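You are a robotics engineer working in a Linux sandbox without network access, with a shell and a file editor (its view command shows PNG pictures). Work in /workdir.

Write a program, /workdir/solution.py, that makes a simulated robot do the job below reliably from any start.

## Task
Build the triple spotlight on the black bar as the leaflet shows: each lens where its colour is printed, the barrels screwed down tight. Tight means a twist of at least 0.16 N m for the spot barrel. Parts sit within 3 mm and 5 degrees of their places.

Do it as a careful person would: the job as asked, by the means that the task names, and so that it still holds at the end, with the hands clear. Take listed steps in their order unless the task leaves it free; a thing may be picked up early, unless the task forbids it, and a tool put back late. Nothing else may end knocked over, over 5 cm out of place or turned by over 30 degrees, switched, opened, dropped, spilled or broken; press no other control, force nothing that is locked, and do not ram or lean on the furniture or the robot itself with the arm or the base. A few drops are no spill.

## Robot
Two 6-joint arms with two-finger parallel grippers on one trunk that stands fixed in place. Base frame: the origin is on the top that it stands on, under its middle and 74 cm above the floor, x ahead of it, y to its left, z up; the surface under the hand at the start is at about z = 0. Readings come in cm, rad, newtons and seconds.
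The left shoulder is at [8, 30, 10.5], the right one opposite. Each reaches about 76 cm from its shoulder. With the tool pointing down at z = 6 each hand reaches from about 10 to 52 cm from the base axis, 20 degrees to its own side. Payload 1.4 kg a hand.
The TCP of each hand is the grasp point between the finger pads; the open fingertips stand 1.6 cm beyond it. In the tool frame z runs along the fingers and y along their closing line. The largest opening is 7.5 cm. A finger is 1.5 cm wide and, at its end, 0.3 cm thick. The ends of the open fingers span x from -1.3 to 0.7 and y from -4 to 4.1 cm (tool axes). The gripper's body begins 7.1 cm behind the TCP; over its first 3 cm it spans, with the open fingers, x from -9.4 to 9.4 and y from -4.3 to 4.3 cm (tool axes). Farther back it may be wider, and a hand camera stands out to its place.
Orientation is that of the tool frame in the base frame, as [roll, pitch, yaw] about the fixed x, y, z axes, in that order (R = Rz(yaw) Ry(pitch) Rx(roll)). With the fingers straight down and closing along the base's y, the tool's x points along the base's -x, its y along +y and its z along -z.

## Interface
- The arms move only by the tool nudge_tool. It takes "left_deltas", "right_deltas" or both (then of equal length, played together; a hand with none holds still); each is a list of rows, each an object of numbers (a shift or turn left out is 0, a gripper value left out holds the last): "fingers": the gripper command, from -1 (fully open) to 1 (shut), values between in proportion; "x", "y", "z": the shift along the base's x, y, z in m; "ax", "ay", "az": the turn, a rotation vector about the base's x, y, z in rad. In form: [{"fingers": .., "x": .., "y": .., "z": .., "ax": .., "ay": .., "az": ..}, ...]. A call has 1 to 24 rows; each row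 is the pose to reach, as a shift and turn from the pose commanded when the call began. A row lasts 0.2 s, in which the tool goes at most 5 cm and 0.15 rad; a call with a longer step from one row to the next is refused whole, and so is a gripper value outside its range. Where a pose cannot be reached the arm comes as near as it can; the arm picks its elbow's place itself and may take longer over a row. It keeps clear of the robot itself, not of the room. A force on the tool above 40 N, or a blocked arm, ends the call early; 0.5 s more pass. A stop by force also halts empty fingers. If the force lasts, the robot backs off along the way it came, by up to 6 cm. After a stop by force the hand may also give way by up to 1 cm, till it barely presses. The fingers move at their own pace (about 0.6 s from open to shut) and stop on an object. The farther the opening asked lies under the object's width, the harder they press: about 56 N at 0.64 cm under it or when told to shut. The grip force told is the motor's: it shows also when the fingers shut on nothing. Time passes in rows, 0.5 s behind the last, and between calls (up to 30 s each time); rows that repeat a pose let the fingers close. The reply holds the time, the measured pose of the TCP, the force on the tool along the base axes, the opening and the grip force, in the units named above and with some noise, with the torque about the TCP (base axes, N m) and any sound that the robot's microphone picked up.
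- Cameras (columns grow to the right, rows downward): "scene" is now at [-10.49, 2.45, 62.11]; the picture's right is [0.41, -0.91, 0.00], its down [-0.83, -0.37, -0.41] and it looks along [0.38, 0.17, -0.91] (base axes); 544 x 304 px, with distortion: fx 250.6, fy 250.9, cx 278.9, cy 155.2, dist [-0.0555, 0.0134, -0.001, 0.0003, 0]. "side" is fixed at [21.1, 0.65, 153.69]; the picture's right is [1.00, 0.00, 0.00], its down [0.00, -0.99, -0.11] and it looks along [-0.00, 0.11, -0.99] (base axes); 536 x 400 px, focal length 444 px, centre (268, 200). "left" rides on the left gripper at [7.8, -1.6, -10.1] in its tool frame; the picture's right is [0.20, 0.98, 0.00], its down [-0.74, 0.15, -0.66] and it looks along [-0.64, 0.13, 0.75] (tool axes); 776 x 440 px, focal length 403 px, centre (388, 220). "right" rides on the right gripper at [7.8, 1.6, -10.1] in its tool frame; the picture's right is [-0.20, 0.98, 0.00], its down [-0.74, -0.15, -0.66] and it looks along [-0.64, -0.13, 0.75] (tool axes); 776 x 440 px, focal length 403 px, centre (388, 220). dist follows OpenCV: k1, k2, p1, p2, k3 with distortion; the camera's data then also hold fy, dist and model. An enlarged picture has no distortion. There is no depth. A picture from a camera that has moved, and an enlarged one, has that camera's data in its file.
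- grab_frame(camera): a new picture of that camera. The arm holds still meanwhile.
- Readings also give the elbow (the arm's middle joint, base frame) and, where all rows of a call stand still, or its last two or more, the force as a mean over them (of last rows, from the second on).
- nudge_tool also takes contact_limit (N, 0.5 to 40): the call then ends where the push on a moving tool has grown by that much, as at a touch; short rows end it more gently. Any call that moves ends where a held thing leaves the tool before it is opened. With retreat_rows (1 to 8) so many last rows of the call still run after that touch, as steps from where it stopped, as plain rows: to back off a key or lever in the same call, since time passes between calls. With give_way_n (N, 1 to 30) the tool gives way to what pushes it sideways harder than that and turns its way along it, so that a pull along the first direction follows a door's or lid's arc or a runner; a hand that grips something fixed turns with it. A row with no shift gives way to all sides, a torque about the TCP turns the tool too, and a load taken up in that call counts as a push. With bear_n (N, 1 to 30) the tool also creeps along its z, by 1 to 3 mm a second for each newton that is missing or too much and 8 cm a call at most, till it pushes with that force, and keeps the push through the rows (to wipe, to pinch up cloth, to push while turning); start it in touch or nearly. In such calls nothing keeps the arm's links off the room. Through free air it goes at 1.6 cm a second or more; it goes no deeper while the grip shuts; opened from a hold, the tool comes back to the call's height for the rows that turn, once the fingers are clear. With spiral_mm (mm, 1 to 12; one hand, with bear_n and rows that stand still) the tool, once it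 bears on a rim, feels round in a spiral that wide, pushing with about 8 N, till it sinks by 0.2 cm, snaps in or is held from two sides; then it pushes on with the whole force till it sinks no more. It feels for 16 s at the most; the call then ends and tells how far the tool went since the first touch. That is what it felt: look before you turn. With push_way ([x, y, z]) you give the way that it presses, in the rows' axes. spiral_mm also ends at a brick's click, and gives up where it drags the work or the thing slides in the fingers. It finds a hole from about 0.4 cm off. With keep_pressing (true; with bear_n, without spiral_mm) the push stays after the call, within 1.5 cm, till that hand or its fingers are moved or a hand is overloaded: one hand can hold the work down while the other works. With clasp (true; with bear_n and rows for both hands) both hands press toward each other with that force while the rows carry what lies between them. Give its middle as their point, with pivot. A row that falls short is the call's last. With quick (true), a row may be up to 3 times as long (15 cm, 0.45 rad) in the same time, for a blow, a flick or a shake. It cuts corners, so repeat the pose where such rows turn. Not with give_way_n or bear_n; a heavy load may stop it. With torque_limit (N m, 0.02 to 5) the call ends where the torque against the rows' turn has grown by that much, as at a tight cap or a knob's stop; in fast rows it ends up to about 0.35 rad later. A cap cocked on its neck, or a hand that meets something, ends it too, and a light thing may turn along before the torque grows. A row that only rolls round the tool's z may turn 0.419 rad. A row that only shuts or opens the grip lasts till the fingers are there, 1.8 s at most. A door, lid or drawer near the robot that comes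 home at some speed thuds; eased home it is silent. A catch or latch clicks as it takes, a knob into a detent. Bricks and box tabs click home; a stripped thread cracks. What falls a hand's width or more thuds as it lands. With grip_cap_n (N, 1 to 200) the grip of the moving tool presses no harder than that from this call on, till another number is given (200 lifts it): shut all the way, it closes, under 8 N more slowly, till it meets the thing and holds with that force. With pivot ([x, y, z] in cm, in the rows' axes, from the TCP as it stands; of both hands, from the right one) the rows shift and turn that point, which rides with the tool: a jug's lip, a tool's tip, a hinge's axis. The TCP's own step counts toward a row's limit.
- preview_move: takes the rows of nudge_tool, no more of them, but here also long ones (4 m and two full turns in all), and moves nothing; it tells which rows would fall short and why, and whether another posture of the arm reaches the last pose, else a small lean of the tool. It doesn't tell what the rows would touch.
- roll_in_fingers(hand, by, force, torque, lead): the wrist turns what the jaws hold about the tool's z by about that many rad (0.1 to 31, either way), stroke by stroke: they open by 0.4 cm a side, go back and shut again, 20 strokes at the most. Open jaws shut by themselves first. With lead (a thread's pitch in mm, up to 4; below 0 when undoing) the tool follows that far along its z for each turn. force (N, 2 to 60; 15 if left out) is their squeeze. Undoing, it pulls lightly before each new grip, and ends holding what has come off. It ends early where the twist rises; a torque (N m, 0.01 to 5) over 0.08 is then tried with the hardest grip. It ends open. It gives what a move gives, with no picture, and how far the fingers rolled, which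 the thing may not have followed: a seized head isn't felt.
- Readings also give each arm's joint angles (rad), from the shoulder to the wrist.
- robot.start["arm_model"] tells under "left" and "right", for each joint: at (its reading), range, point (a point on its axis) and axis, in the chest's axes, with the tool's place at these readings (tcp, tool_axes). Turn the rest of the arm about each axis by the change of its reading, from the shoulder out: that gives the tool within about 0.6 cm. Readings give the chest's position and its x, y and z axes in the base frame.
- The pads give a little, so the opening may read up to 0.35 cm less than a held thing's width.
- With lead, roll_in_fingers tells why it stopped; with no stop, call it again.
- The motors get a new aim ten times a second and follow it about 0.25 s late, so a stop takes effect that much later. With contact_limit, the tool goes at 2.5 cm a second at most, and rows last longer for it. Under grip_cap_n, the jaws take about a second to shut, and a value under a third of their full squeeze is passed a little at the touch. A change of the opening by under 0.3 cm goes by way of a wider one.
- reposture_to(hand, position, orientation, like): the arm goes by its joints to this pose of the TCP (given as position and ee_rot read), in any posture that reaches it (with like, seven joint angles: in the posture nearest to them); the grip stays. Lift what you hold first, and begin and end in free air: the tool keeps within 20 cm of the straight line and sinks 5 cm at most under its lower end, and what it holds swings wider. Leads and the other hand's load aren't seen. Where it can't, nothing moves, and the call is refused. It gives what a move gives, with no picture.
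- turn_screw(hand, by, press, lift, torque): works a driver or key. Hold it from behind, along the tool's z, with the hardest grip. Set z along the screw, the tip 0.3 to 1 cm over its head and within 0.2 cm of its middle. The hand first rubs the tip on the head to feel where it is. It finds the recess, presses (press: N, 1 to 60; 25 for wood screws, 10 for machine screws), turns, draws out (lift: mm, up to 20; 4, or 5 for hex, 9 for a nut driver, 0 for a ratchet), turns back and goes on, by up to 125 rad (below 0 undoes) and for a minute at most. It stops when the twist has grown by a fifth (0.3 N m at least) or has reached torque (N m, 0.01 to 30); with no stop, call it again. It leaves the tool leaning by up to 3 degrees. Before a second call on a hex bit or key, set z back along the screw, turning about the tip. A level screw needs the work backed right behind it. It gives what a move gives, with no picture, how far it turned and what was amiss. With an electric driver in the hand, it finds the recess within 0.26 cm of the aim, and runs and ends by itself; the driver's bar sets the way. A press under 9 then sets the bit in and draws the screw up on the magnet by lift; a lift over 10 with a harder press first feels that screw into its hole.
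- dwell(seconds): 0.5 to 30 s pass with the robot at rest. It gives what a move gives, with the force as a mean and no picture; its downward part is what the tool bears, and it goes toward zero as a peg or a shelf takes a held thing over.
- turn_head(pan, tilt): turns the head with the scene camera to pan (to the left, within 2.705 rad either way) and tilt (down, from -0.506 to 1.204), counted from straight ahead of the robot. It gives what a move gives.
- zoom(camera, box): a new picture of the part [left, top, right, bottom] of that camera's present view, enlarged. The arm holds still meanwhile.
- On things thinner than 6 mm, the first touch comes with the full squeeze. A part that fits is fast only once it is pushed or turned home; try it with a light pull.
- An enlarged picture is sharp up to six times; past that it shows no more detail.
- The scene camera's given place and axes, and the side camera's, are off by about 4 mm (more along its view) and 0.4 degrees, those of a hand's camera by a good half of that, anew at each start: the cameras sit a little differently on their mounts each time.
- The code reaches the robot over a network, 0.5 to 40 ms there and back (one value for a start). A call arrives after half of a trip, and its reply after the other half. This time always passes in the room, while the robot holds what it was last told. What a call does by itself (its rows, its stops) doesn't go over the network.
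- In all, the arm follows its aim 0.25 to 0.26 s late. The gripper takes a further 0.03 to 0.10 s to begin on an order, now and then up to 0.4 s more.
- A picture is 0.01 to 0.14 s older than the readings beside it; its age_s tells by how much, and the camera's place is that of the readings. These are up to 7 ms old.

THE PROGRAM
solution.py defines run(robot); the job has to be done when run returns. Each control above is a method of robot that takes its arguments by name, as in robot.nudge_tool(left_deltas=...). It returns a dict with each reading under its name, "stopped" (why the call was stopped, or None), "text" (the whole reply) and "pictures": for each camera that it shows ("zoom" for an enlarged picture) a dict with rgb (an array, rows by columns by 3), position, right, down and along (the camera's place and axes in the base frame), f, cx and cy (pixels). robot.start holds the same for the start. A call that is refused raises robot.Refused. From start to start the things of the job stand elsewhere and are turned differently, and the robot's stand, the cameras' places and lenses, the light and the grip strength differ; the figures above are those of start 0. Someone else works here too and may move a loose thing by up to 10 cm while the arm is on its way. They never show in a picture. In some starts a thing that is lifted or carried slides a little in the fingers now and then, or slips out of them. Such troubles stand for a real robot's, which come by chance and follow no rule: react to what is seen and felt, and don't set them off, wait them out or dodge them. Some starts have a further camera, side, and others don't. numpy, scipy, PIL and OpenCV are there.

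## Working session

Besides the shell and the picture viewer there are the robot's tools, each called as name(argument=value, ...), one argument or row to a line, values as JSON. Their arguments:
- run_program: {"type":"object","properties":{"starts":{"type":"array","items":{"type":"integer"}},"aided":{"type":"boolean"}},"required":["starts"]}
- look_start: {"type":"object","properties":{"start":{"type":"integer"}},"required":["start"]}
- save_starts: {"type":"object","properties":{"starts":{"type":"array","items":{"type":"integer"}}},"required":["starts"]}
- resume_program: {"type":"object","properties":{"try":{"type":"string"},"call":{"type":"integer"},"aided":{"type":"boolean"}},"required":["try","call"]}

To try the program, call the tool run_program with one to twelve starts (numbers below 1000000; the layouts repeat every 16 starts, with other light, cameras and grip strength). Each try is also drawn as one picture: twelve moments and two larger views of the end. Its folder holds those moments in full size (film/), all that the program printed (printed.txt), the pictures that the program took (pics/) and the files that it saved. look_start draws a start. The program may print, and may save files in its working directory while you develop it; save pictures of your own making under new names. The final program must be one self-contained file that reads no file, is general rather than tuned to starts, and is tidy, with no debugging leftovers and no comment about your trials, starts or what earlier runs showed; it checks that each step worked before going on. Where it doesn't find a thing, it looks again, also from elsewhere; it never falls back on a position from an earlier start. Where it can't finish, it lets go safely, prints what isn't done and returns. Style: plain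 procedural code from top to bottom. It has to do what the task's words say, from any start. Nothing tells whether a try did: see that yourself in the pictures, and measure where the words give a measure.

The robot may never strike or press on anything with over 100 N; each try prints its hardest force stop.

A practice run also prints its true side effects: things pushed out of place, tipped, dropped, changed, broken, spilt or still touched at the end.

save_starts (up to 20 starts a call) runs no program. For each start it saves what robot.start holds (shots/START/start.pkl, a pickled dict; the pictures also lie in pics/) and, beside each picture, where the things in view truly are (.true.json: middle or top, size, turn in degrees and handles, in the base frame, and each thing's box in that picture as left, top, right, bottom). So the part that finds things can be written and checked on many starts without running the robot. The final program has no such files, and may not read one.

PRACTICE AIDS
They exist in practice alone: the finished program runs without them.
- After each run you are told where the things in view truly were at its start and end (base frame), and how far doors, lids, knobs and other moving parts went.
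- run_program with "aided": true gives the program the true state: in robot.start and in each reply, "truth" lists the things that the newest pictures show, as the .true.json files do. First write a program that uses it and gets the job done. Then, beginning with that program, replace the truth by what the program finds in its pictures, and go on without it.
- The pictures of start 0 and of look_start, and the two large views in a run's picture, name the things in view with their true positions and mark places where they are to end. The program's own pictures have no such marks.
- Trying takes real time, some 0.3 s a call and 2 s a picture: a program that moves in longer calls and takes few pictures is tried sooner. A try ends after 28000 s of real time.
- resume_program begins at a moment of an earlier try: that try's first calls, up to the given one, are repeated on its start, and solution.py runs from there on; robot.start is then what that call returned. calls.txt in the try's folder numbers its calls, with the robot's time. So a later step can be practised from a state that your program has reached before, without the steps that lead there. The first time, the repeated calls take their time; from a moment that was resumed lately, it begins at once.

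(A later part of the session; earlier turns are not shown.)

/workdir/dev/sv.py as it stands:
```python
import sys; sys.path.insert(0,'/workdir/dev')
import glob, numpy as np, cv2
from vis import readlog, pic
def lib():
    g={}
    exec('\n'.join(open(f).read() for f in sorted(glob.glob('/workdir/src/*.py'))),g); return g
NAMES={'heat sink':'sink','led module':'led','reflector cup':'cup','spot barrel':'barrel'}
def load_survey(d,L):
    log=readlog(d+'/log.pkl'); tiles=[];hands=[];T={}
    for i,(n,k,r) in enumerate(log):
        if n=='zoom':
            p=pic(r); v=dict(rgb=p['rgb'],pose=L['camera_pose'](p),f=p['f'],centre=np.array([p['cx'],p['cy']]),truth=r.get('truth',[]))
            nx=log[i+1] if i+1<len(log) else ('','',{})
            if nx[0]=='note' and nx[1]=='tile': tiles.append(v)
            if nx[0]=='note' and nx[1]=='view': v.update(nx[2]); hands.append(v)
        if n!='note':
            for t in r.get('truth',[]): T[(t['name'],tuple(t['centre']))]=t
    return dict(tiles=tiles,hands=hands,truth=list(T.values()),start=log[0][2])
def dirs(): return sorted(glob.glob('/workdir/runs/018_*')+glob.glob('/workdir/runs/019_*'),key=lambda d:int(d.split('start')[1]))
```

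```bash
cd /workdir; cat src/50_plan.py src/60_map.py
```

```text
# ---------------------------------------------------------------- choosing grasps and ways that are clear

def extent(kind):
    """A part's radius and height."""
    solids = PARTS[kind]["solids"]
    return solids[0][0], 3.6 if kind == "sink" else solids[-1][2]


def middle_of(thing):
    return carry(thing["pose"], (0, 0, extent(thing["kind"])[1] / 2))


def has_fallen(thing):
    return lean_of(thing["pose"]) > 0.2


def open_width(kind):
    return min(7.5, 2 * extent(kind)[0] + 2.2)


def hand_points(width):
    """Points on the camera, the gripper's body and the fingers, in the tool frame."""
    points = list(itertools.product((6.2, 7.8, 9.4), (-3.2, -1.6, 0, 1.6, 3.2), (-8.2, -11.5)))
    for z, back in ((-7.1, -9.4), (-9.5, -9.6), (-12.0, -9.0), (-14.5, -8.5), (-17.0, -8.5)):
        body = itertools.product(np.linspace(back, 1.5, 6), np.linspace(-4.3, 4.3, 5))
        points += [(x, y, z) for x, y in body if z == -7.1 or x in (back, 1.5) or abs(y) == 4.3]
    for side in (-1, 1):
        corners = finger_points(width, side)
        for a, b in ((0, 1), (1, 2), (2, 3), (3, 4), (2, 5), (4, 5), (5, 8), (6, 7), (7, 8)):
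            points += list(np.linspace(corners[a], corners[b], 5))
    return np.array(points)


def robot_columns(working):
    """Standing cylinders (x, y, radius, top) for the head's leaning mast, the arms' bases and the idle arm."""
    columns = [(2.0, 0.0, 5.5, 1.5)] + [(1.5 - 0.25 * z, 0.0, 3.2 + z / 20, z + 4.0) for z in range(0, 40, 4)]
    for hand in HANDS:
        x, y, _ = ARMS[hand]["shoulder"]
        columns.append((x, y, 8.2, 9.6 if hand == working else 45.0))
        columns += [(x - 0.5, y + side * 6.2, 6.1, 6.4) for side in (-1, 1)]
    return columns


def columns_of(world, hand, without=None):
    """The same for all that stands on the table, except for one loose thing or one stack."""
    columns = robot_columns(hand)
    for thing in world["loose"]:
        (x, y, z), (radius, height) = middle_of(thing), extent(thing["kind"])
        if has_fallen(thing):
            radius, height = np.hypot(radius, height / 2), 2.2 * radius
        columns += [] if thing is without else [(x, y, radius, z + height / 2)]
    if world["bar"] is not None:
        columns += [(*carry(world["bar"], (x, 0, 0))[:2], 4.6, BAR_TOP) for x in np.linspace(-13, 13, 9)]
        for x, stack in zip(SEATS, world["stacks"]):
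            top = PARTS[stack[-1]]["seat"] + extent(stack[-1])[1] if stack else COLLAR_TOP
            if stack is not without:
                columns.append((*carry(world["bar"], (x, 0, 0))[:2], 2.8 if "barrel" in stack else 2.4, top))
    return np.array(columns)


def clearances(points, columns):
    sideways = np.hypot(points[:, :1] - columns[:, 0], points[:, 1:2] - columns[:, 1]) - columns[:, 2]
    return np.maximum(sideways, points[:, 2:] - columns[:, 3]).min(1)


def gap_to_upper_arm(hand, joints, points):
    offsets = (carry(read_pose(hand, joints), points) - ARMS[hand]["shoulder"]) @ turn([0, 0, joints[0]]) - [2.0, 0, 0]
    along = np.array([np.sin(joints[1]), 0, np.cos(joints[1])])
    return np.linalg.norm(offsets - np.clip(offsets @ along, 0, 26.4)[:, None] * along, axis=1).min() - 4.4


def overhang(world, points):
    return sample(world["overhang"], (points[None, :, :2] - MAP_LOW)[..., ::-1] + 0.5)[0]


def crowding(world, hand, joints, points, columns):
    """How near the hand comes to things: a cost, and the least gap.

    What stands past the bare table is either as high as a carton or higher and leaning back.
    Nothing is known of the room behind the arms, so the elbow is to stay out of it.
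    """
    tool, shoulder = tool_pose(hand, joints), ARMS[hand]["shoulder"]
    elbow = shoulder + turn([0, 0, joints[0]]) @ [2.0 + 26.4 * np.sin(joints[1]), 0, 26.4 * np.cos(joints[1])]
    forearm = np.linspace(elbow, carry(tool, (-4.4, 0, -24.0)), 7)
    wrist = tool @ about(-WRIST_TO_TCP, turn([0, 0, -joints[5]]) @ turn([-joints[4], 0, 0]))
    gap, points = gap_to_upper_arm(hand, joints, points), np.vstack([carry(tool, points), carry(wrist, WRIST_MOTOR)])
    gap = min(gap, clearances(points, columns).min(), clearances(forearm, columns).min() - 4.0)
    beyond = overhang(world, points) + 2.0
    cost = 0.1 * max(0.0, beyond.max()) + 0.5 * max(0.0, (beyond - 0.4 * points[:, 2]).max())
    cost += 1.5 * np.clip(np.minimum(beyond - 0.5, 2 * (11.0 - points[:, 2])).max(), 0, 4)
    cost += 0.5 * max(0.0, shoulder[0] - elbow[0] - 3.0)
    return cost + 1.5 * max(0.0, 1.6 - gap) ** 2, gap


def strain(world, hand, tools, points, columns):
    """What speaks against working at these poses: little room for the joints or around the hand, and mishaps."""
    costs = []
    for tool in tools:
        joints = joints_for(hand, tool)
        if joint_room(joints) < 0.04:
            return np.inf
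        cost, gap = crowding(world, hand, joints, points, columns)
        if gap < -1.2:
            return np.inf
        cost += 10 * max(0.0, 0.3 - gap) + 12 * max(0.0, 0.16 - joint_room(joints))
        costs.append(cost + 2 * max(0.0, 1.0 - joints[2]) + 0.1 * abs(joints[5]))
    return max(costs) + sum(2.5 * np.exp(-2 * ((tools[0] - mishap)[:3, :3] ** 2).sum())
                            for mishap in ARMS[hand]["mishaps"] if np.linalg.norm((tools[0] - mishap)[:2, 3]) < 10)


def grasp_pose(kind, position, heading, tilt, lean=(0, 0, 0)):
    """The tool's pose with the pads' ends on the part's axis and their lowest corner at the part's grip height.

    Where the part leans, the whole grasp leans with it.
    """
    rotation = pointing(heading, tilt)
    across = np.clip(0.05 + 0.6 * tilt, -0.2, 0.3)
    corner = FINGER_INNER[0 if tilt > 0 else 1, 0]
    point = position + UP * (PARTS[kind]["tip"] + (corner - across) * np.sin(tilt))
    return about(position, turn(lean)) @ pose(point - rotation @ [across, 0, 1.48], rotation)


def grasp_costs(world, hand, kind, position, without, rise, lean=(0, 0, 0)):
    """The strain of each tilt and heading at a place and so far above it, for level jaws that clear the table."""
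    points, columns = hand_points(open_width(kind)), columns_of(world, hand, without)
    columns = columns[np.linalg.norm(columns[:, :2] - position[:2], axis=1) < 26]
    columns = np.vstack([columns, robot_columns(hand)[:1]])
    costs = np.full((len(TILTS), len(HEADINGS)), np.inf)
    for (i, tilt), (j, heading) in itertools.product(enumerate(TILTS), enumerate(HEADINGS)):
        tool = grasp_pose(kind, position, heading, tilt, lean)
        if abs(tool[2, 1]) < 0.2 and (carry(tool, points)[:, 2] + 0.1 * points[:, 2]).min() > 0:
            awkward = np.arccos(min(1.0, -tool[2, 2])) + 3 * abs(tool[2, 1])
            costs[i, j] = strain(world, hand, (tool, raised(tool, rise)), points, columns) + awkward
    return costs


def seat_position(world, kind, seat):
    return carry(world["bar"], (SEATS[seat], 0, PARTS[kind]["seat"]))


def seat_costs(world, hand, kind, seat):
    """The same at a seat. Looking along the bar, the camera would see little of it past a barrel."""
    position, rise = seat_position(world, kind, seat), PARTS[kind]["depth"] + 1.2
    blindness = (0.6 if kind == "barrel" else 0.25) * np.cos(HEADINGS - yaw_of(world["bar"])) ** 2
    return grasp_costs(world, hand, kind, position, world["stacks"][seat], rise) + 8 * TILTS[:, None] ** 2 + blindness


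def cheapest(start, end, steps=None):
    """The best grasp for a move: its cost, tilt and the headings at both ends, so many steps apart if given."""
    steps = range(len(HEADINGS)) if steps is None else steps
    costs = np.array([start + np.roll(end, -step, axis=1) for step in steps])
    k, i, j = np.unravel_index(costs.argmin(), costs.shape)
    return dict(cost=costs[k, i, j], tilt=TILTS[i], heading=HEADINGS[j], end_heading=HEADINGS[1] * (j + steps[k]))


def free_spots(world, hands, count=4):
    """Bare places on the table that lie well for these hands."""
    places = level_grid((6, -60), (50, 60), 2.0, 0.0).reshape(-1, 3)
    room = np.minimum(clearances(places, columns_of(world, None)), -overhang(world, places) - 2)
    costs = np.maximum(0, 7.5 - room) ** 2 + np.where(room < 4, np.inf, 0)
    for hand in hands:
        costs += 0.15 * np.maximum(0, np.abs(reach_of(hand, places) - 28) - 8) ** 2
    spots = []
    for index in np.argsort(costs):
        if len(spots) < count and costs[index] < np.inf and all(np.linalg.norm(places[index] - s) > 7 for s in spots):
            spots.append(places[index])
    return spots


def direct_move(world, thing, start, end):
    steps = None
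    if thing["kind"] in KEYED:
        step = int(round((yaw_of(world["bar"]) - yaw_of(thing["pose"])) / HEADINGS[1]))
        steps = (step, step + len(HEADINGS) // 2)
    return cheapest(start, end, steps)


def choose_move(world, things):
    """The next move of one of these things, if any: to a seat, or first to a spot from which it is easier to fit."""
    kind = things[0]["kind"]
    seats = [seat for seat, stack in enumerate(world["stacks"]) if kind not in stack]
    at_seat = {(hand, seat): seat_costs(world, hand, kind, seat) for hand in HANDS for seat in seats}
    moves, at_spot = [], []
    for thing, hand in itertools.product(things, HANDS):
        start = grasp_costs(world, hand, kind, thing["pose"][:3, 3], thing, 2.5, lean_vector(thing["pose"]))
        for seat in [seat for seat in seats if thing["colour"] in (None, world["colours"][seat])]:
            move = dict(direct_move(world, thing, start, at_seat[hand, seat]),
                        thing=thing, hand=hand, seat=seat, spot=None)
            move["cost"] += 0.0 if len(world["stacks"][seat]) == ORDER.index(kind) else np.inf
            moves.append(move)
            if move["cost"] < 3 or start.min() == np.inf:
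                continue
            at_spot = at_spot or [(spot, {side: grasp_costs(world, side, kind, spot, None, 2.5) for side in HANDS})
                                  for spot in free_spots(world, HANDS) + free_spots(world, [hand], count=1)]
            for spot, costs in at_spot:
                onward = min(cheapest(costs[side], at_seat[side, seat])["cost"] for side in HANDS)
                relay = cheapest(start, costs[hand])
                moves.append({**move, **relay, "spot": spot, "cost": relay["cost"] + onward + 2 + 3 * thing["relays"]})

    def best(thing, seat):
        fitting = [move for move in moves if move["thing"] is thing and move["seat"] == seat]
        return min(fitting, key=lambda move: move["cost"], default=dict(cost=np.inf))

    count = min(len(things), len(seats))
    plans = [[best(thing, seat) for thing, seat in zip(some, order)]
             for some in itertools.combinations(things, count) for order in itertools.permutations(seats, count)]
    plan = min(plans, key=lambda plan: sum(min(move["cost"], 1e3) for move in plan))
    move = min(plan, key=lambda move: move["cost"])
    return move if move["cost"] < np.inf else None


def cruising_height(hand):
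    """The TCP's height at which the hand and its load pass over everything."""
    held = ARMS[hand]["held"]
    return 14.5 + (PARTS[held["kind"]]["tip"] if held else 0)


def aloft(hand, tool, height):
    """Joints for a pose raised to at least this height. Near the arm's base, the gripper's body keeps its distance."""
    for _ in range(3):
        tool = raised(tool, max(0.0, height - tool[2, 3]))
        joints = nearest_joints(hand, tool, carry(tool, (0, 0, -8 if reach_of(hand, tool[:3, 3]) < 24 else 0)))
        tool = tool_pose(hand, joints)
    return joints


def climb(hand, tool):
    """The way from a pose up to cruising height."""
    top = max(tool[2, 3], cruising_height(hand))
    return [aloft(hand, tool, height) for height in np.linspace(tool[2, 3], top, int((top - tool[2, 3]) / 1.5) + 2)]


def swing_over(hand, start, end, radius, roll):
    """A way between two postures at cruising height. The arm is drawn in to swing, and the hand may be rolled."""
    stops, path = [start], []
    for tool in (tool_pose(hand, start), tool_pose(hand, end)):
        inward = turn([0, 0, bearing(hand, tool[:3, 3])]) @ [min(0.0, radius - reach_of(hand, tool[:3, 3])), 0, 0]
        joints = aloft(hand, pose(inward) @ tool, cruising_height(hand))
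        stops.append(joints if roll is None else np.r_[joints[:4], 0.0, roll])
    for first, last in zip(stops, stops[1:] + [end]):
        length = np.linalg.norm((tool_pose(hand, last) - tool_pose(hand, first))[:3, 3])
        for joints in np.linspace(first, last, int(max(length / 3.2, np.abs(last - first).max() / 0.11)) + 2)[1:]:
            path.append(aloft(hand, tool_pose(hand, joints), cruising_height(hand)))
    return path


def travel(robot, world, hand, tool):
    """Rises, swings over on the clearest way and comes down to the pose."""
    up = climb(hand, tool_now(hand))
    expect_error(hand, tool[:3, 3])
    down, ways = climb(hand, tool)[::-1], []
    points, columns = hand_points(7.5), columns_of(world, hand)
    for radius, roll in itertools.product((99, 44, 38, 32, 26, 20, 15), (None, -1.5, 1.5)):
        with contextlib.suppress(Setback):
            ways.append(swing_over(hand, up[-1], down[0], radius, roll))

    def trouble(way):
        return sum(crowding(world, hand, joints, points, columns)[0] ** 2 + (0.02 if joint_room(joints) > 0.02 else 5)
                   for joints in way)

    if not ways:
        raise Setback("there is no way for the %s arm" % hand)
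    ARMS[hand]["goal"] = tool
    follow(robot, hand, up[1:] + min(ways, key=trouble) + down[1:])


def around_shoulder(hand, swing, radius, turned=0.0):
    """A pose at a safe height; the swing and the hand's turn count outward."""
    side = np.sign(ARMS[hand]["shoulder"][1])
    position = ARMS[hand]["shoulder"] * [1, 1, 0] + turn([0, 0, side * swing]) @ [radius, 0, 0]
    return pose(position + UP * max(17.0, cruising_height(hand)), pointing(side * (swing + turned)))


def resting_pose(hand):
    return around_shoulder(hand, 1.05, 19.0)


def is_parked(hand):
    return np.abs(ARMS[hand]["read"] - aloft(hand, resting_pose(hand), 0.0)).max() < 0.15


def park(robot, world, hand):
    if not is_parked(hand):
        travel(robot, world, hand, resting_pose(hand))


def make_way(robot, world, hand):
    park(robot, world, HANDS[1 - HANDS.index(hand)])
# ---------------------------------------------------------------- mapping the table

def alone(kind):
    return [(kind, np.eye(4))]


def assembly(world):
    """The bar and all that is fitted to it, as a rigid group."""
    return alone("bar") + [(kind, pose((SEATS[seat], 0, PARTS[kind]["seat"])))
                           for seat, stack in enumerate(world["stacks"]) for kind in stack]


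def loads(hands):
    """The kinds and poses of the parts that these hands hold."""
    return [(ARMS[hand]["held"]["kind"], tool_now(hand) @ ARMS[hand]["held"]["pose"])
            for hand in hands if ARMS[hand]["held"]]


def sweep(robot, pans, dips):
    """Enlarged pictures from the head, side by side and one below the other."""
    lens, views = robot.start["pictures"]["scene"], []
    for pan in pans:
        robot.turn_head(pan=pan, tilt=1.01)
        for dip in dips:
            middle = np.array([lens["cx"], lens["cy"] + lens["f"] * np.tan(dip)])
            views.append(enlarged(robot, "scene", middle, 0.22 * lens["f"]))
    return views


def head_view(robot, point, radius):
    """A picture from the head that shows so many cm around the point."""
    robot.turn_head(pan=float(np.arctan2(point[1], point[0] + 10)), tilt=1.01)
    whole = as_view(robot.grab_frame(camera="scene")["pictures"]["scene"])
    return enlarged(robot, "scene", project(whole, point), radius * pixels_per_cm(whole, point))


def read_colours(world, view, bar):
    warmth = printed_warmth(view, bar)
    if world["colours"] is None and warmth.max() > 0.4 and warmth.min() < -0.25 and abs(np.median(warmth)) < 0.2:
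        world["colours"] = [("blue", "white", "amber")[rank] for rank in np.argsort(np.argsort(warmth))]


def find_bar(robot, world, guesses):
    """Brings the bar's pose up to date from the head; gives the picture and the pose that the bar has in it."""
    group = assembly(world)
    for bar in guesses:
        if world["bar"] is not None:
            bar = bar @ upright((0, 0, 0), np.pi * np.round(wrapped(yaw_of(world["bar"]) - yaw_of(bar)) / np.pi))
        view = head_view(robot, carry(bar, (0, 0, 3)), 14)
        bar, merit = locate(view, group, bar, carry(bar, (0, 0, 3)), (1.0, 0.01, 0.04))
        if merit > CONFIRMED:
            world["bar"] = upright(bar[:3, 3] * [1, 1, 0], yaw_of(bar))
            return view, bar
    raise Setback("the bar was not found")


def loose_parts(world, view):
    """The parts in a picture that stand on the bare table, and are neither on the bar nor in a hand."""
    placed = [(kind, world["bar"] @ local) for kind, local in assembly(world)] + loads(HANDS)
    solids = [solid for kind, member in placed for solid in solids_of(kind, member)]
    things = []
    for thing in spot_parts(view):
        top = carry(thing["pose"], [(0, 0, PARTS[thing["kind"]]["face"][1])])
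        if overhang(world, top)[0] < 1.5 and not hidden(top, view["pose"][:3, 3], solids, 0.0)[0]:
            things.append(dict(thing, pose=search_yaw(view, thing["kind"], thing["pose"]), relays=0))
    return things


def parts_near(world, view, place, radius):
    """The loose parts round a place that a hand's picture shows beyond doubt."""
    things = [thing for thing in loose_parts(world, view) if np.linalg.norm(thing["pose"][:2, 3] - place[:2]) < radius]
    return [thing for thing in things if fit_part(view, thing["kind"], thing["pose"], ABOVE, np.pi / 2)[1] > CERTAIN]


def label(thing):
    return thing["kind"], thing["colour"]


def label_at(world, seat, kind):
    return kind, world["colours"][seat] if kind == "lens" else None


def shortfall(world):
    """For each sort of part, how many more are still to be fitted than are known to be on the table or in a hand."""
    counts = Counter(label_at(world, seat, kind)
                     for seat, stack in enumerate(world["stacks"]) for kind in ORDER[len(stack):])
    counts.subtract(map(label, world["loose"] + [arm["held"] for arm in ARMS.values() if arm["held"]]))
    return counts


def missing(world):
    return +shortfall(world)


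def add_unknown(world, things):
    """Adds those things to the map that are not in it yet."""
    for thing in things:
        if all(distance(thing, known) > (5.5 if label(known) == label(thing) else 3.5) for known in world["loose"]):
            world["loose"].append(thing)


def strike_off_strays(world, view, bar):
    """Corrects the record of a seat whose uppermost part has come off."""
    for seat, stack in enumerate(world["stacks"]):
        if stack and not shows_on_seat(view, bar, seat, stack[-1], 0.25):
            left_over = shortfall(world)[label_at(world, seat, stack[-1])] < 0
            if left_over or len(stack) > 1 and shows_on_seat(view, bar, seat, stack[-2], 0.0):
                stack.pop()
                world["turned"][seat], world["tight"][seat] = 0.0, False


def find_on_seats(world, view, bar):
    """A missing part may have been dropped onto its seat. A barrel stays there; others are to be fitted anew."""
    for seat, stack in enumerate(world["stacks"]):
        for kind, colour in [label_at(world, seat, kind) for kind in ORDER[len(stack):][:1]]:
            if (kind, colour) in missing(world) and shows_on_seat(view, bar, seat, kind, 0.75):
                placed = upright(seat_position(world, kind, seat), yaw_of(bar))
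                if kind == "barrel":
                    stack.append(kind)
                else:
                    world["loose"].append(dict(kind=kind, colour=colour, pose=placed, relays=0))


def vantage(robot, world, hand, tool):
    """A pose beside the given one from which the camera sees most of the bar past the fingers and their load."""
    held, view = ARMS[hand]["held"], as_view(robot.start["pictures"][hand])
    points, columns, options = hand_points(7.5), columns_of(world, hand), []
    for back, side in itertools.product((0, 2.5, 5), (0, -5, 5)):
        option = pose(tool[:3, :3] @ (back, side, 0) * [1, 1, 0]) @ tool
        view.update(pose=option @ ARMS[hand]["mount"], tool=option, width=ARMS[hand]["width"])
        load = [(held["kind"], option @ held["pose"])] if held else []
        edges = visible_edges(view, assembly(world), world["bar"], load)
        seen = in_frame(view, project(view, edges[:, :3]), 50).sum()
        options.append((min(strain(world, hand, [option], points, columns), 9) - 2 * np.log(seen + 1), option))
    return min(options, key=lambda option: option[0])[1]


def look_for_colours(robot, world):
    for hand, turned in itertools.product(HANDS, (-np.pi / 2, np.pi / 2)):
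        tool = pose(carry(world["bar"], (0, 0, 18)), pointing(yaw_of(world["bar"]) + turned))
        if world["colours"] is None and joint_room(joints_for(hand, raised(tool, -8))) > 0.1:
            make_way(robot, world, hand)
            travel(robot, world, hand, vantage(robot, world, hand, tool))
            view = hand_view(robot, hand)
            if sight_bar(world, hand, view, 1, FAR, assembly(world)):
                read_colours(world, view, world["bar"])
    if world["colours"] is None:
        raise Setback("the colours on the bar could not be read")


def odd_places(world, views, step=0.5):
    """Where the head sees something grey on the table, as large as a part, that the map does not account for."""
    grid, eye = level_grid(MAP_LOW, MAP_HIGH, step, 0.0), views[len(views) // 2]["pose"][:3, 3]
    columns = columns_of(world, None)
    odd = share_of_views(views, lambda shade: shade[..., 0] < -0.2, 0.0, step) > 0.4
    odd[odd] = ~hidden(grid[odd], eye, [(pose((x, y, 0)), r, 0.0, top) for x, y, r, top in columns if top < 12], 0.6)
    patches, count = ndimage.label(ndimage.binary_opening(ndimage.binary_closing(odd)))
    patches = sorted([grid[patches == patch] for patch in range(1, count + 1)], key=len, reverse=True)
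    places = [(patch + (eye - patch) * 2.2 / eye[2]).mean(0) for patch in patches if 4 < len(patch) * step ** 2 < 80]
    return [place for place in places if overhang(world, place[None])[0] < 0 < clearances(place[None], columns)[0]]


def look_for_fallen(robot, world, views):
    for place in odd_places(world, views):
        kinds = [kind for kind in TALL if (kind, None) in missing(world)]
        if kinds:
            view = head_view(robot, place, 6.5)
            placed, merit, kind = best_of(*[(*fit_fallen(view, kind, place), kind) for kind in kinds])
            if merit > CONFIRMED:
                world["loose"].append(dict(kind=kind, colour=None, pose=placed, relays=0))


def survey(robot, world):
    """Maps the table from the head. A part that does not show is taken from the last map, or sought by hand."""
    views = sweep(robot, np.linspace(-1.2, 1.2, 5) + 0.2 * np.sin(2.0 * world["setbacks"]), (-0.29, 0.0, 0.29))
    world["overhang"] = overhang_map(world["first views"] + views)
    bar_view, bar = find_bar(robot, world, [bar for bar in (spot_bar(views), world["bar"]) if bar is not None])
    earlier = world["loose"] or distinct([thing for view in world["first views"] for thing in loose_parts(world, view)])
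    world["loose"] = distinct([thing for view in views for thing in loose_parts(world, view)])
    read_colours(world, bar_view, bar)
    look_for_colours(robot, world)
    strike_off_strays(world, bar_view, bar)
    for thing in earlier:
        if label(thing) in missing(world):
            add_unknown(world, [thing])
    find_on_seats(world, bar_view, bar)
    if world["setbacks"]:
        look_for_fallen(robot, world, views)
    for lookout, hand in itertools.product(LOOKOUTS, HANDS):
        if missing(world) and not ARMS[hand]["held"]:
            make_way(robot, world, hand)
            travel(robot, world, hand, around_shoulder(hand, *lookout))
            add_unknown(world, parts_near(world, hand_view(robot, hand), tool_now(hand)[:3, 3], 35))
```

```bash
cd /workdir; cat src/70_handle.py src/80_run.py
```

```text
# ---------------------------------------------------------------- picking up and setting down

def sight_part(robot, hand, thing, doubt):
    """Brings a part's pose up to date from a close picture; gives the fit's merit, or 0 if the part is not there."""
    radius, height = extent(thing["kind"])
    doubt = np.maximum(doubt, FALLEN) if has_fallen(thing) else doubt
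    view = hand_view(robot, hand, carry(thing["pose"], (0, 0, 0.6 * height)), radius + 0.25 * height + 2.2 * doubt[0])
    placed, merit = fit_part(view, thing["kind"], thing["pose"], doubt, np.pi / 2)
    if merit < CONFIRMED:
        return 0.0
    thing["pose"] = level(hand, view, placed, thing["pose"])
    return merit


def sight_fallen(robot, hand, thing, least):
    """The same for a part that may have fallen over, if it then fits the picture better than the given merit."""
    kind, place = thing["kind"], middle_of(thing)
    view = hand_view(robot, hand, place, 6.0)
    placed, merit = fit_fallen(view, kind, place)
    if merit < least:
        return 0.0
    thing["pose"] = level(hand, view, placed, lying(kind, place, 0.0, lean_of(placed)))
    return merit


def forget(world, thing):
    world["loose"] = [other for other in world["loose"] if other is not thing]


def on_bar(thing):
    return thing["pose"][2, 3] > 1.0 and not has_fallen(thing)


def whereabouts(world, view, thing):
    """Where a part may be: at the nearest of its sort in the picture that is no other known one, or as mapped."""
    rivals = [known for known in world["loose"] if label(known) == label(thing) and known is not thing]
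    found = [other for other in loose_parts(world, view) if label(other) == label(thing) and not on_bar(thing)
             and all(distance(other, rival) > min(distance(other, thing), 5.5) for rival in rivals)]
    found = sorted(found, key=lambda other: distance(other, thing))[:1]
    return [other["pose"] for other in found + [thing] if distance(other, thing) < 14]


def grasp_of(move):
    kind, placed = move["thing"]["kind"], move["thing"]["pose"]
    return grasp_pose(kind, placed[:3, 3], move["heading"], move["tilt"], lean_vector(placed))


def overlook(world, move):
    """A pose well above the grasp that shows the part: the farther back the better, if there is room."""
    hand, thing = move["hand"], move["thing"]
    points, columns, options = hand_points(open_width(thing["kind"])), columns_of(world, hand), []
    for back, height in ((2.5, 9.0), (0.0, 9.0), (0.0, 6.5)):
        with contextlib.suppress(Setback):
            joints = nearest_joints(hand, grasp_of(move) @ pose((back, 0, -height)), pivot=thing["pose"][:3, 3])
            options.append((crowding(world, hand, joints, points, columns)[0] + 0.4 * len(options), joints))
    if not options:
        raise Setback("there is no room above a %s" % thing["kind"])
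    return tool_pose(hand, min(options, key=lambda option: option[0])[1])


def approach(robot, world, move):
    """Takes the hand over the part and looks; tells whether the move still suits what it sees."""
    hand, thing = move["hand"], move["thing"]
    planned, thing["mapped"] = dict(thing), thing["pose"]
    make_way(robot, world, hand)
    ARMS[hand]["fingers"] = 1 - open_width(thing["kind"]) / 3.75
    travel(robot, world, hand, overlook(world, move))
    view, found = hand_view(robot, hand), 0.0
    for guess in [] if has_fallen(thing) else whereabouts(world, view, thing):
        if not found:
            thing["pose"] = guess
            found = sight_part(robot, hand, thing, FAR)
    if found < CERTAIN and thing["kind"] in TALL and not on_bar(thing):
        found = sight_fallen(robot, hand, thing, max(CERTAIN, found + 0.1)) or found
    around = parts_near(world, aim_view(view, hand), thing["pose"][:3, 3], 16)
    if not found or any(distance(other, thing) < 2 and label(other) != label(thing) for other in around):
        forget(world, thing)
        raise Setback("a %s is no longer where it was" % thing["kind"])
    count = len(world["loose"])
    add_unknown(world, around)
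    turned = wrapped(yaw_of(thing["pose"]) - yaw_of(planned["pose"]), np.pi) if thing["kind"] in KEYED else 0.0
    tipped = np.linalg.norm(lean_vector(thing["pose"]) - lean_vector(planned["pose"]))
    return distance(thing, planned) < 2.5 and max(abs(turned), tipped) < 0.15 and len(world["loose"]) == count


def grip(robot, hand, kind, force=FIRM_GRIP):
    """Shuts the fingers; tells whether they hold something as wide as that kind of part."""
    set_opening(robot, hand, 0.0, grip_cap_n=force)
    return -0.5 < ARMS[hand]["width"] - 2 * extent(kind)[0] < 0.3


def keep_in_sight(robot, hand, thing, doubt):
    if not (sight_part(robot, hand, thing, doubt) or sight_part(robot, hand, thing, FAR)):
        raise Setback("a %s was lost from sight" % thing["kind"])


def close_in(robot, move):
    """Brings the open fingers down round the part; tells whether they have got to the grasp."""
    hand = move["hand"]
    for _ in range(4):
        settle(robot, hand, raised(grasp_of(move), 0.3))
        keep_in_sight(robot, hand, move["thing"], BESIDE)
        miss = (tool_now(hand) - grasp_of(move))[:3, 3]
        if np.linalg.norm(miss[:2]) < 0.2 and -0.1 < miss[2] < 0.7:
            break
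    for _ in range(2):
        if miss[2] > 0.1 and np.linalg.norm(miss[:2]) < 0.6:
            sink_by(robot, hand, miss[2])
            miss = (tool_now(hand) - grasp_of(move))[:3, 3]
    return np.linalg.norm(miss[:2]) < 0.6 and abs(miss[2]) < 0.28


def pick_up(robot, world, move):
    hand, thing = move["hand"], move["thing"]
    arm, kind = ARMS[hand], thing["kind"]
    settle(robot, hand, raised(grasp_of(move), extent(kind)[1] - PARTS[kind]["tip"] + 0.5))
    keep_in_sight(robot, hand, thing, ABOVE)
    if not any(close_in(robot, move) for _ in range(3)):
        raise Setback("the fingers do not get to a %s" % kind)
    if not grip(robot, hand, kind):
        raise Setback("the fingers missed a %s" % kind)
    forget(world, thing)
    arm["held"] = dict(thing, pose=inverse(tool_now(hand)) @ thing["pose"], width=arm["width"],
                       end_yaw=yaw_of(thing["pose"]) + move["end_heading"] - move["heading"])
    lift(robot, hand, 2.5)


def way_out(world, hand, kind, place):
    """The heading that leads from a place straight away from the arm's base, and the roomiest slide near to it."""
    x, y, _, _ = min(robot_columns(hand), key=lambda column: np.linalg.norm(place[:2] - column[:2]) - column[2])
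    heading = np.arctan2(place[1] - y, place[0] - x)
    points, columns = hand_points(open_width(kind)), columns_of(world, hand)

    def room(slide):
        tool = grasp_pose(kind, place + slide + 3.0 * UP, heading, TILTS.min())
        return crowding(world, hand, nearest_joints(hand, tool), points, columns)[1]

    return heading, max([turn([0, 0, heading + aside]) @ [7.5, 0, 0] for aside in (-0.35, 0.0, 0.35)], key=room)


def draw_out(robot, world, things):
    """Pinches a part that stands too near an arm's base for a proper grasp, and slides it away from there."""
    thing, hand = min(itertools.product(things, HANDS), key=lambda pair: reach_of(pair[1], pair[0]["pose"][:3, 3]))
    arm, kind, place = ARMS[hand], thing["kind"], thing.get("mapped", thing["pose"])[:3, 3]
    if reach_of(hand, place) > 16:
        raise Setback("no %s can be taken to the bar" % kind)
    (heading, slide), low = way_out(world, hand, kind, place), -0.3 * PARTS[kind]["tip"]

    def beside(gap, height):
        return grasp_pose(kind, thing["pose"][:3, 3] + turn([0, 0, heading]) @ [gap, 0, height], heading, TILTS.min())

    make_way(robot, world, hand)
    arm["fingers"] = 1 - open_width(kind) / 3.75
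    travel(robot, world, hand, beside(4.0, 4.0))
    for gap, height, doubt in ((4.0, 3.0, FAR), (3.5, 0.8, ABOVE), (3.5, low + 0.1, BESIDE)):
        settle(robot, hand, beside(gap, height))
        keep_in_sight(robot, hand, thing, doubt)
    way_back = arm["command"]
    glide(robot, hand, beside(0.3, low), 0.5)
    keep_in_sight(robot, hand, thing, BESIDE)
    pinch = tool_now(hand)
    if np.linalg.norm((pinch - beside(0.0, low))[:3, 3]) < 1.1:
        set_opening(robot, hand, 0.0, grip_cap_n=LIGHT_GRIP)
    send(robot, hand, [way_back] * 3)
    if not 1.0 < arm["width"] / extent(kind)[0] < 2.2:
        raise Setback("the fingers missed a %s" % kind)
    glide(robot, hand, pose(slide + 0.2 * UP) @ pinch, 0.5)
    set_opening(robot, hand, open_width(kind))
    thing["pose"] = pose(slide) @ thing["pose"]
    keep_in_sight(robot, hand, thing, FAR)


def let_go(robot, hand):
    """Opens the fingers without any load on them; gives the part with its pose."""
    arm = ARMS[hand]
    held, arm["held"] = arm["held"], None
    relax(robot, hand)
    thing = dict(held, pose=tool_now(hand) @ held["pose"])
    set_opening(robot, hand, open_width(held["kind"]))
    return thing


def set_down(robot, world, hand, spot):
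    held = ARMS[hand]["held"]
    tool = upright(spot, held["end_yaw"]) @ inverse(held["pose"])
    make_way(robot, world, hand)
    travel(robot, world, hand, raised(tool, 9.0))
    add_unknown(world, parts_near(world, hand_view(robot, hand), spot, 10))
    if clearances(spot[None], columns_of(world, hand))[0] < 3.5:
        raise Setback("the spot chosen for a %s is taken" % held["kind"])
    settle(robot, hand, raised(tool, 2.4))
    aim = tool_now(hand)[2, 3]
    while tool_now(hand)[2, 3] < aim + 0.6 and aim > tool[2, 3] - 3.0:
        aim -= 0.5
        sink_by(robot, hand, 0.5)
    if tool_now(hand)[2, 3] > tool[2, 3] + 1.9:
        raise Setback("a %s does not get down to the table" % held["kind"])
    thing = let_go(robot, hand)
    world["loose"].append(dict(thing, pose=upright(thing["pose"][:3, 3] * [1, 1, 0], yaw_of(thing["pose"])),
                               relays=thing["relays"] + 1))
    lift(robot, hand, extent(held["kind"])[1] + 1.0)


# ---------------------------------------------------------------- fitting a part

def sight_bar(world, hand, view, seat, doubt, group, blockers=()):
    """Corrects the arm's readings by the bar in a picture of one seat; tells whether the picture shows it."""
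    centre = carry(world["bar"], (SEATS[seat], 0, 4.0))
    bar, merit = locate(view, group, world["bar"], centre, doubt, blockers)
    if merit < CERTAIN and doubt != NEAR:
        guesses = [world["bar"], bar] if doubt == FAR else [world["bar"]]
        bar, merit = best_of((bar, merit), *[locate(view, group, guess, centre, NEAR, blockers) for guess in guesses])
    if merit > CONFIRMED:
        level(hand, view, bar, world["bar"], fixed=True)
    return merit > CONFIRMED


def find_near(view, kind, expected, doubt):
    """A part's pose and its merit; where it is not clearly as expected, it may have slid."""
    fit = fit_part(view, kind, expected, doubt)
    return fit if fit[1] > CERTAIN else best_of(fit, fit_part(view, kind, expected, SLID, 0.3))


def sight_held(hand, view):
    """Brings the held part's pose in the hand up to date."""
    held = ARMS[hand]["held"]
    placed, merit = find_near(view, held["kind"], view["tool"] @ held["pose"], HELD)
    if merit < CONFIRMED:
        raise Setback("a %s does not show in the fingers" % held["kind"])
    held["pose"] = inverse(view["tool"]) @ placed
    return placed


def seat_pose(world, kind, seat, yaw):
    """The pose of a fitted part, as near to the yaw as its key allows."""
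    place = world["bar"] @ pose((SEATS[seat], 0, PARTS[kind]["seat"]))
    yaw = wrapped(yaw - yaw_of(place))
    return place @ upright((0, 0, 0), np.round(yaw / np.pi) * np.pi if kind in KEYED else yaw)


def fitting_pose(world, hand, seat, height):
    """The tool's pose with the held part so high over its seat."""
    held = ARMS[hand]["held"]
    return raised(seat_pose(world, held["kind"], seat, held["end_yaw"]), height) @ inverse(held["pose"])


def measure(robot, world, hand, seat, doubt=CLOSE):
    """Looks at the held part and the bar; gives the part's pose as seen from its seat."""
    held = ARMS[hand]["held"]
    kind = held["kind"]
    middle = carry(tool_now(hand) @ held["pose"], (0, 0, extent(kind)[1] / 2 - 0.8))
    for doubt in (doubt, FAR):
        view = hand_view(robot, hand, middle, 4.5 if doubt == CLOSE and kind != "barrel" else 100.0)
        if sight_bar(world, hand, view, seat, doubt, assembly(world), [(kind, sight_held(hand, view))]):
            return inverse(seat_pose(world, kind, seat, held["end_yaw"])) @ tool_now(hand) @ held["pose"]
    raise Setback("the bar is no longer where it was")


def line_up(robot, world, hand, seat, height, within):
    """Brings the held part to hang so high over its seat; gives its pose as seen from there."""
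    for _ in range(4):
        settle(robot, hand, fitting_pose(world, hand, seat, height))
        offset = measure(robot, world, hand, seat)
        if np.linalg.norm(offset[:2, 3]) < within and lean_of(offset) < 0.04 and abs(yaw_of(offset)) < 0.035:
            break
    return offset


def slide_in(robot, world, hand, seat, rim, bottom=0.0):
    """Lets the held part down between these heights over its seat, feeling for the way in if it stands on the rim."""
    arm = ARMS[hand]
    for _ in range(3):
        offset = line_up(robot, world, hand, seat, rim + 0.3, 0.07)
        sink_by(robot, hand, offset[2, 3] - rim + 0.65)
        offset = measure(robot, world, hand, seat)
        for _ in range(2):
            if bottom + 0.1 < offset[2, 3] < rim - 0.25:
                sink_by(robot, hand, offset[2, 3] - bottom + 0.4)
                offset = measure(robot, world, hand, seat)
        if offset[2, 3] > bottom + 0.18 and lean_of(offset) < 0.1:
            relax(robot, hand)
            send(robot, hand, [arm["command"]] * 4, bear_n=8, spiral_mm=3, push_way=[0, 0, -1])
            arm["command"] = nearest_joints(hand, raised(tool_now(hand), -0.8))
            offset = measure(robot, world, hand, seat)
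        down = offset[2, 3] < bottom + max(0.3, (rim - bottom) / 2.5)
        if down and np.linalg.norm(offset[:2, 3]) < 0.35 and lean_of(offset) < 0.1:
            return
        relax(robot, hand)
        lift(robot, hand, rim + 1.0 - offset[2, 3])
    raise Setback("a %s would not go into its seat" % arm["held"]["kind"])


def slip_over(robot, world, hand, seat):
    """Lowers the held barrel over the stack, stage by stage, until it rests on the thread."""
    depth = PARTS["barrel"]["depth"]
    offset = line_up(robot, world, hand, seat, depth + 0.5, 0.12)
    sink_by(robot, hand, offset[2, 3] - depth + 1.0)
    if measure(robot, world, hand, seat)[2, 3] > depth - 0.4:
        raise Setback("a barrel would not go over its lens")
    glide(robot, hand, fitting_pose(world, hand, seat, 3.5), 0.5)
    measure(robot, world, hand, seat)
    slide_in(robot, world, hand, seat, COLLAR_TOP - BAR_TOP + 0.1, THREAD_START)


def inspect(robot, world, hand, seat, thing):
    """Looks at a part that has been let go on a seat. If it does not sit there, it counts as loose again."""
    kind, stack, below = thing["kind"], world["stacks"][seat], assembly(world)
    stack.append(kind)
    view = hand_view(robot, hand, thing["pose"][:3, 3], 5.5)
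    placed, merit = find_near(view, kind, thing["pose"], LET_GO)
    in_view = inverse(view["pose"]) @ placed
    if merit < CONFIRMED or not sight_bar(world, hand, view, seat, CLOSE, below, [(kind, placed)]):
        raise Setback("a %s does not show on the bar" % kind)
    placed = view["pose"] @ in_view
    offset = inverse(seat_pose(world, kind, seat, thing["end_yaw"])) @ placed
    height, aside = offset[2, 3], np.linalg.norm(offset[:2, 3])
    if not -0.7 < height < max(0.36, 0.6 * PARTS[kind]["depth"]) or aside > 0.45 or lean_of(offset) > 0.13:
        print("A %s does not sit as it should and is taken again." % kind)
        del stack[len(stack) - (2 if height < -0.7 else 1):]
        world["loose"].append(dict(thing, pose=upright(placed[:3, 3], yaw_of(placed))))


def mount(robot, world, hand, seat):
    """Fits the held part, lets go and checks that it sits."""
    kind = ARMS[hand]["held"]["kind"]
    depth = PARTS[kind]["depth"]
    over = fitting_pose(world, hand, seat, depth + 3.5)
    travel(robot, world, hand, vantage(robot, world, hand, over) if kind == "barrel" else over)
    measure(robot, world, hand, seat, FAR)
    settle(robot, hand, fitting_pose(world, hand, seat, depth + 1.2))
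    measure(robot, world, hand, seat, NEAR)
    if kind == "barrel":
        slip_over(robot, world, hand, seat)
        let_go(robot, hand)
        world["stacks"][seat].append(kind)
    else:
        slide_in(robot, world, hand, seat, depth)
        inspect(robot, world, hand, seat, let_go(robot, hand))
    lift(robot, hand, 1.5)


# ---------------------------------------------------------------- screwing a barrel down

def plan_strokes(world, seat):
    """The hand and the tilt with which the barrel is turned best, and the headings along a stroke."""
    options = []
    for hand in HANDS:
        costs = grasp_costs(world, hand, "barrel", seat_position(world, "barrel", seat), world["stacks"][seat], 2.0)
        costs += 8 * TILTS[:, None] ** 2
        for steps in range(3, 25, 3):
            worst = np.max([np.roll(costs, step, axis=1) for step in range(steps + 1)], axis=0)
            i, j = np.unravel_index(worst.argmin(), worst.shape)
            options.append((worst[i, j] + 15 / steps, hand, TILTS[i], HEADINGS[j], steps))
    cost, hand, tilt, first, steps = min(options)
    if cost == np.inf:
        raise Setback("a barrel is out of reach")
    return hand, tilt, first - 0.95 * HEADINGS[1] * np.arange(steps + 1)


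def stroke(robot, hand, grasps, snug):
    """Grips the barrel, turns it along these poses while pressing it down lightly, lets go and turns back.

    A snug barrel is gripped firmly and turned step by step until it is tight. Returns the greatest twist read.
    """
    if not grip(robot, hand, "barrel", FIRM_GRIP if snug else LIGHT_GRIP):
        raise Setback("the fingers missed a barrel")
    path = [nearest_joints(hand, raised(tool, -0.5)) for tool in grasps]
    twist, passed = 0.0, 1
    while passed < (min(len(path), 8) if snug else len(path)) and twist < TIGHT_TWIST:
        piece = np.linspace(path[passed - 1], path[passed], 3)[1:] if snug else path[1:]
        for part in np.array_split(piece, 2):
            if twist < TIGHT_TWIST:
                follow(robot, hand, part, free=False)
                twist = max(twist, ARMS[hand]["twist"])
        passed = passed + 1 if snug else len(path)
    relax(robot, hand)
    set_opening(robot, hand, 7.5)
    follow(robot, hand, [nearest_joints(hand, tool) for tool in grasps[passed - 2::-1]])
    return twist


def screw_down(robot, world, seat):
    hand, tilt, headings = plan_strokes(world, seat)
    barrel = dict(kind="barrel", pose=upright(seat_position(world, "barrel", seat) + 0.25 * UP))

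    def grasps():
        return [grasp_pose("barrel", barrel["pose"][:3, 3], heading, tilt) for heading in headings]

    make_way(robot, world, hand)
    ARMS[hand]["fingers"] = -1.0
    travel(robot, world, hand, raised(grasps()[0], 5.0))
    keep_in_sight(robot, hand, barrel, FAR)
    twist, span = 0.0, headings[0] - headings[-1]
    for _ in range(int(45 / span)):
        for _ in range(3):
            if np.linalg.norm((tool_now(hand) - grasps()[0])[:3, 3]) > 0.35:
                settle(robot, hand, grasps()[0])
                keep_in_sight(robot, hand, barrel, NEAR)
        snug = twist > SNUG_TWIST
        twist = stroke(robot, hand, grasps(), snug)
        world["turned"][seat] += 0.0 if snug else span
        keep_in_sight(robot, hand, barrel, NEAR)
        world["tight"][seat] = snug and twist >= TIGHT_TWIST and world["turned"][seat] > LEAST_TURN
        if snug and twist >= TIGHT_TWIST:
            break
    if not world["tight"][seat]:
        raise Setback("a barrel is not down and tight")


# ---------------------------------------------------------------- the job

def check_cameras(robot):
    """Finds how each hand's camera sits, once, with the hand held over the open table."""
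    for hand in [hand for hand in HANDS if not ARMS[hand]["checked"]]:
        ARMS[hand]["checked"] = True
        for swing in (0.0, 0.35, 0.7):
            glide(robot, hand, around_shoulder(hand, swing, 22.0), 3.0)
            if calibrate_mount(robot, hand):
                break


def progress(world):
    return sum(map(len, world["stacks"])) + sum(world["tight"])


def next_step(robot, world):
    """Tightens a barrel that is on its thread, takes off what lies askew on the bar, or fits the next part."""
    for seat, stack in enumerate(world["stacks"]):
        if "barrel" in stack and not world["tight"][seat]:
            return screw_down(robot, world, seat)
    for _ in range(4):
        kind = ORDER[min(map(len, world["stacks"]))]
        askew = [thing for thing in world["loose"] if on_bar(thing)]
        things = askew[:1] or [thing for thing in world["loose"] if thing["kind"] == kind]
        if not things:
            raise Setback("no %s is to be seen" % kind)
        move = choose_move(world, things)
        if move is None:
            return draw_out(robot, world, things)
        if approach(robot, world, move):
            break
    pick_up(robot, world, move)
    if move["spot"] is None:
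        mount(robot, world, move["hand"], move["seat"])
    else:
        set_down(robot, world, move["hand"], move["spot"])


def withdraw(robot, world):
    """Takes both hands up and out of the way, the empty ones open."""
    for hand in HANDS:
        arm = ARMS[hand]
        relax(robot, hand)
        if not arm["held"] and arm["width"] < 6.0:
            set_opening(robot, hand, min(7.5, max(6.2, arm["width"] + 2.0)))
        follow(robot, hand, climb(hand, tool_now(hand)))
    for hand in HANDS:
        park(robot, world, hand)


def empty_hands(robot, world):
    """Sets whatever a hand still holds down on the bare table."""
    for hand in HANDS:
        held = ARMS[hand]["held"]
        if held:
            points, columns, options = hand_points(open_width(held["kind"])), columns_of(world, hand), []
            for spot, yaw in itertools.product(free_spots(world, [hand]), HEADINGS):
                tool = upright(spot, yaw) @ inverse(held["pose"])
                options.append((strain(world, hand, (tool, raised(tool, 2.5)), points, columns), yaw, spot))
            cost, held["end_yaw"], spot = min(options, key=lambda option: option[0], default=(np.inf, 0.0, None))
            if cost == np.inf:
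                raise Setback("there is no room to set a %s down" % held["kind"])
            set_down(robot, world, hand, spot)


def take_stock(world, setback):
    """Notes where a step failed, and drops the last correction of the arms' readings, which may be to blame."""
    print("Looking again, as %s." % setback)
    world["setbacks"] += 1
    for hand, arm in ARMS.items():
        if not is_parked(hand):
            arm["mishaps"].append(arm["goal"])
            arm["errors"].pop(square_under(hand), None)


def report(world):
    undone = ["%s at seat %d" % (kind, seat + 1)
              for kind in ORDER for seat, stack in enumerate(world["stacks"]) if kind not in stack]
    undone += ["tightening at seat %d" % (seat + 1) for seat, tight in enumerate(world["tight"]) if not tight]
    print("Not done: " + ", ".join(undone) if undone else "The spotlight is built and its barrels are tight.")


def run(robot):
    set_up_arms(robot)
    world = dict(loose=[], bar=None, colours=None, stacks=[[], [], []], turned=[0.0] * 3, tight=[False] * 3,
                 overhang=np.full((1, 1), -10, np.float32), setbacks=0)
    world["first views"] = sweep(robot, (1.15, -1.15), (-0.29, 0.0))
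    mapped, best, steps = False, 0, 0
    while not all(world["tight"]) and world["setbacks"] < 7 and steps < 90:
        try:
            steps += 1
            if not mapped:
                check_cameras(robot)
                withdraw(robot, world)
                survey(robot, world)
                empty_hands(robot, world)
                mapped = True
            next_step(robot, world)
            if all(world["tight"]):
                withdraw(robot, world)
                strike_off_strays(world, *find_bar(robot, world, [world["bar"]]))
            if progress(world) > best:
                best, world["setbacks"] = progress(world), 0
        except (Setback, robot.Refused) as setback:
            take_stock(world, setback)
            mapped = False
    try:
        withdraw(robot, world)
        empty_hands(robot, world)
        withdraw(robot, world)
    except (Setback, robot.Refused) as setback:
        print("The hands could not be cleared, as %s." % setback)
    report(world)
```

```bash
cd /workdir; cat dev/p37.py dev/off.py dev/f5.py; ls runs | tail -30
```

```text
# ---- probe: lay a part down, then recover it
class _Done(BaseException): pass
_run1, _next1 = run, next_step
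_P = dict(plan=None, tries=0)
def _topple(robot, world, kind, lean):
    best = []
    for thing, hand in itertools.product([t for t in world['loose'] if t['kind'] == kind], HANDS):
        costs = grasp_costs(world, hand, kind, thing['pose'][:3, 3], thing, 2.5)
        for i in (6, 5, 10):
            j = costs[i].argmin(); best.append((costs[i, j] + 0.3 * (i == 5), dict(thing=thing, hand=hand, tilt=TILTS[i], heading=HEADINGS[j], end_heading=HEADINGS[j], seat=0, spot=None, cost=costs[i, j])))
    move = min(best, key=lambda b: b[0])[1]; hand = move['hand']
    approach(robot, world, move); pick_up(robot, world, move)
    held = ARMS[hand]['held']; pts, cols, opts = hand_points(open_width(kind)), columns_of(world, hand), []
    for spot, heading in itertools.product(free_spots(world, [hand], 3), HEADINGS):
        R = pointing(heading, move['tilt'] - np.sign(move['tilt']) * lean) @ held['pose'][:3, :3]
        radius, bottom, top = PARTS[kind]['solids'][0]; a = np.arccos(R[2, 2])
        part = pose(spot + UP * ((top - bottom) / 2 * np.cos(a) + radius * np.sin(a) + 1.0) - R @ UP * (top + bottom) / 2, R)
        tool = part @ inverse(held['pose']); tool = raised(tool, max(0, 1.5 - carry(tool, pts)[:, 2].min()))
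        opts.append((strain(world, hand, (tool, raised(tool, 2.5)), pts, cols) + 1.5 * _P['rng'].random(), tool))
    tool = min(opts, key=lambda o: o[0])[1]
    travel(robot, world, hand, raised(tool, 4)); settle(robot, hand, tool); let_go(robot, hand); lift(robot, hand, 5)
    print('laid down', kind, 'lean %.2f' % lean, 'at', tool[:3, 3].round(1)); _P['tries'] = 0
    raise Setback('probe')
def next_step(robot, world):
    fallen = [t for t in world['loose'] if has_fallen(t)]
    _P['tries'] += 1
    if fallen and _P['tries'] < 5:
        for _ in range(4):
            move = choose_move(world, fallen[:1])
            if move is None: print('no grasp for', label(fallen[0])); _P['tries'] = 9; return
            if approach(robot, world, move): break
        pick_up(robot, world, move)
        mount(robot, world, move['hand'], move['seat']) if move['spot'] is None else set_down(robot, world, move['hand'], move['spot'])
        print('recovered', label(fallen[0]), 'by', 'mount' if move['spot'] is None else 'set_down'); return
    print('missing', dict(missing(world)), 'fallen', len(fallen))
    if fallen or missing(world) or not _P['plan']: withdraw(robot, world); raise _Done()
    world['setbacks'] = 0
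    _topple(robot, world, *_P['plan'].pop(0))
def run(robot):
    rng = _P['rng'] = np.random.default_rng(int(robot.start['pictures']['scene']['rgb'].sum()))
    _P['plan'] = [('sink', rng.choice([0.9, 1.1, 1.37])), (rng.choice(['cup', 'barrel', 'barrel']).item(), 1.37)]
    try: _run1(robot)
    except _Done: print('probe done')
"""offline helpers on a run's pics folder"""
from sv import *
from vis import load
import pickle
np.set_printoptions(precision=2,suppress=True,linewidth=220)
L=lib(); globals().update(L)
def start_of(d='/workdir/runs/033_start108'):
    import pickle
    with open(d+'/log.pkl','rb') as fh: s=pickle.load(fh)[2]
    class R: start=dict(s,pictures={k:pic(s,k) for k in s['pictures']})
    return R
def V(run,n): return as_view(load('/workdir/runs/%s/pics/%03d_zoom'%(run,n)))
def world_of(run,nums,first,stacks):
    views=[V(run,n) for n in nums]; fv=[V(run,n) for n in first]
    w=dict(loose=[],bar=spot_bar(views),colours=['amber','white','blue'],stacks=stacks,turned=[0.]*3,tight=[False]*3,overhang=overhang_map(fv+views),setbacks=0)
    w['first views']=fv
    w['loose']=distinct([t for v in views for t in loose_parts(w,v)])
    return w,views
set_up_arms(start_of())
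from off import *
import mont_
033_start125
033_start141
033_start267
033_start283
034_start300
034_start301
034_start302
034_start303
034_start304
034_start305
034_start306
034_start307
034_start312
034_start313
034_start314
034_start315
035_start306
036_start300
037_start320
037_start321
037_start322
037_start323
037_start324
037_start325
037_start326
037_start327
037_start328
037_start329
037_start330
037_start332
```

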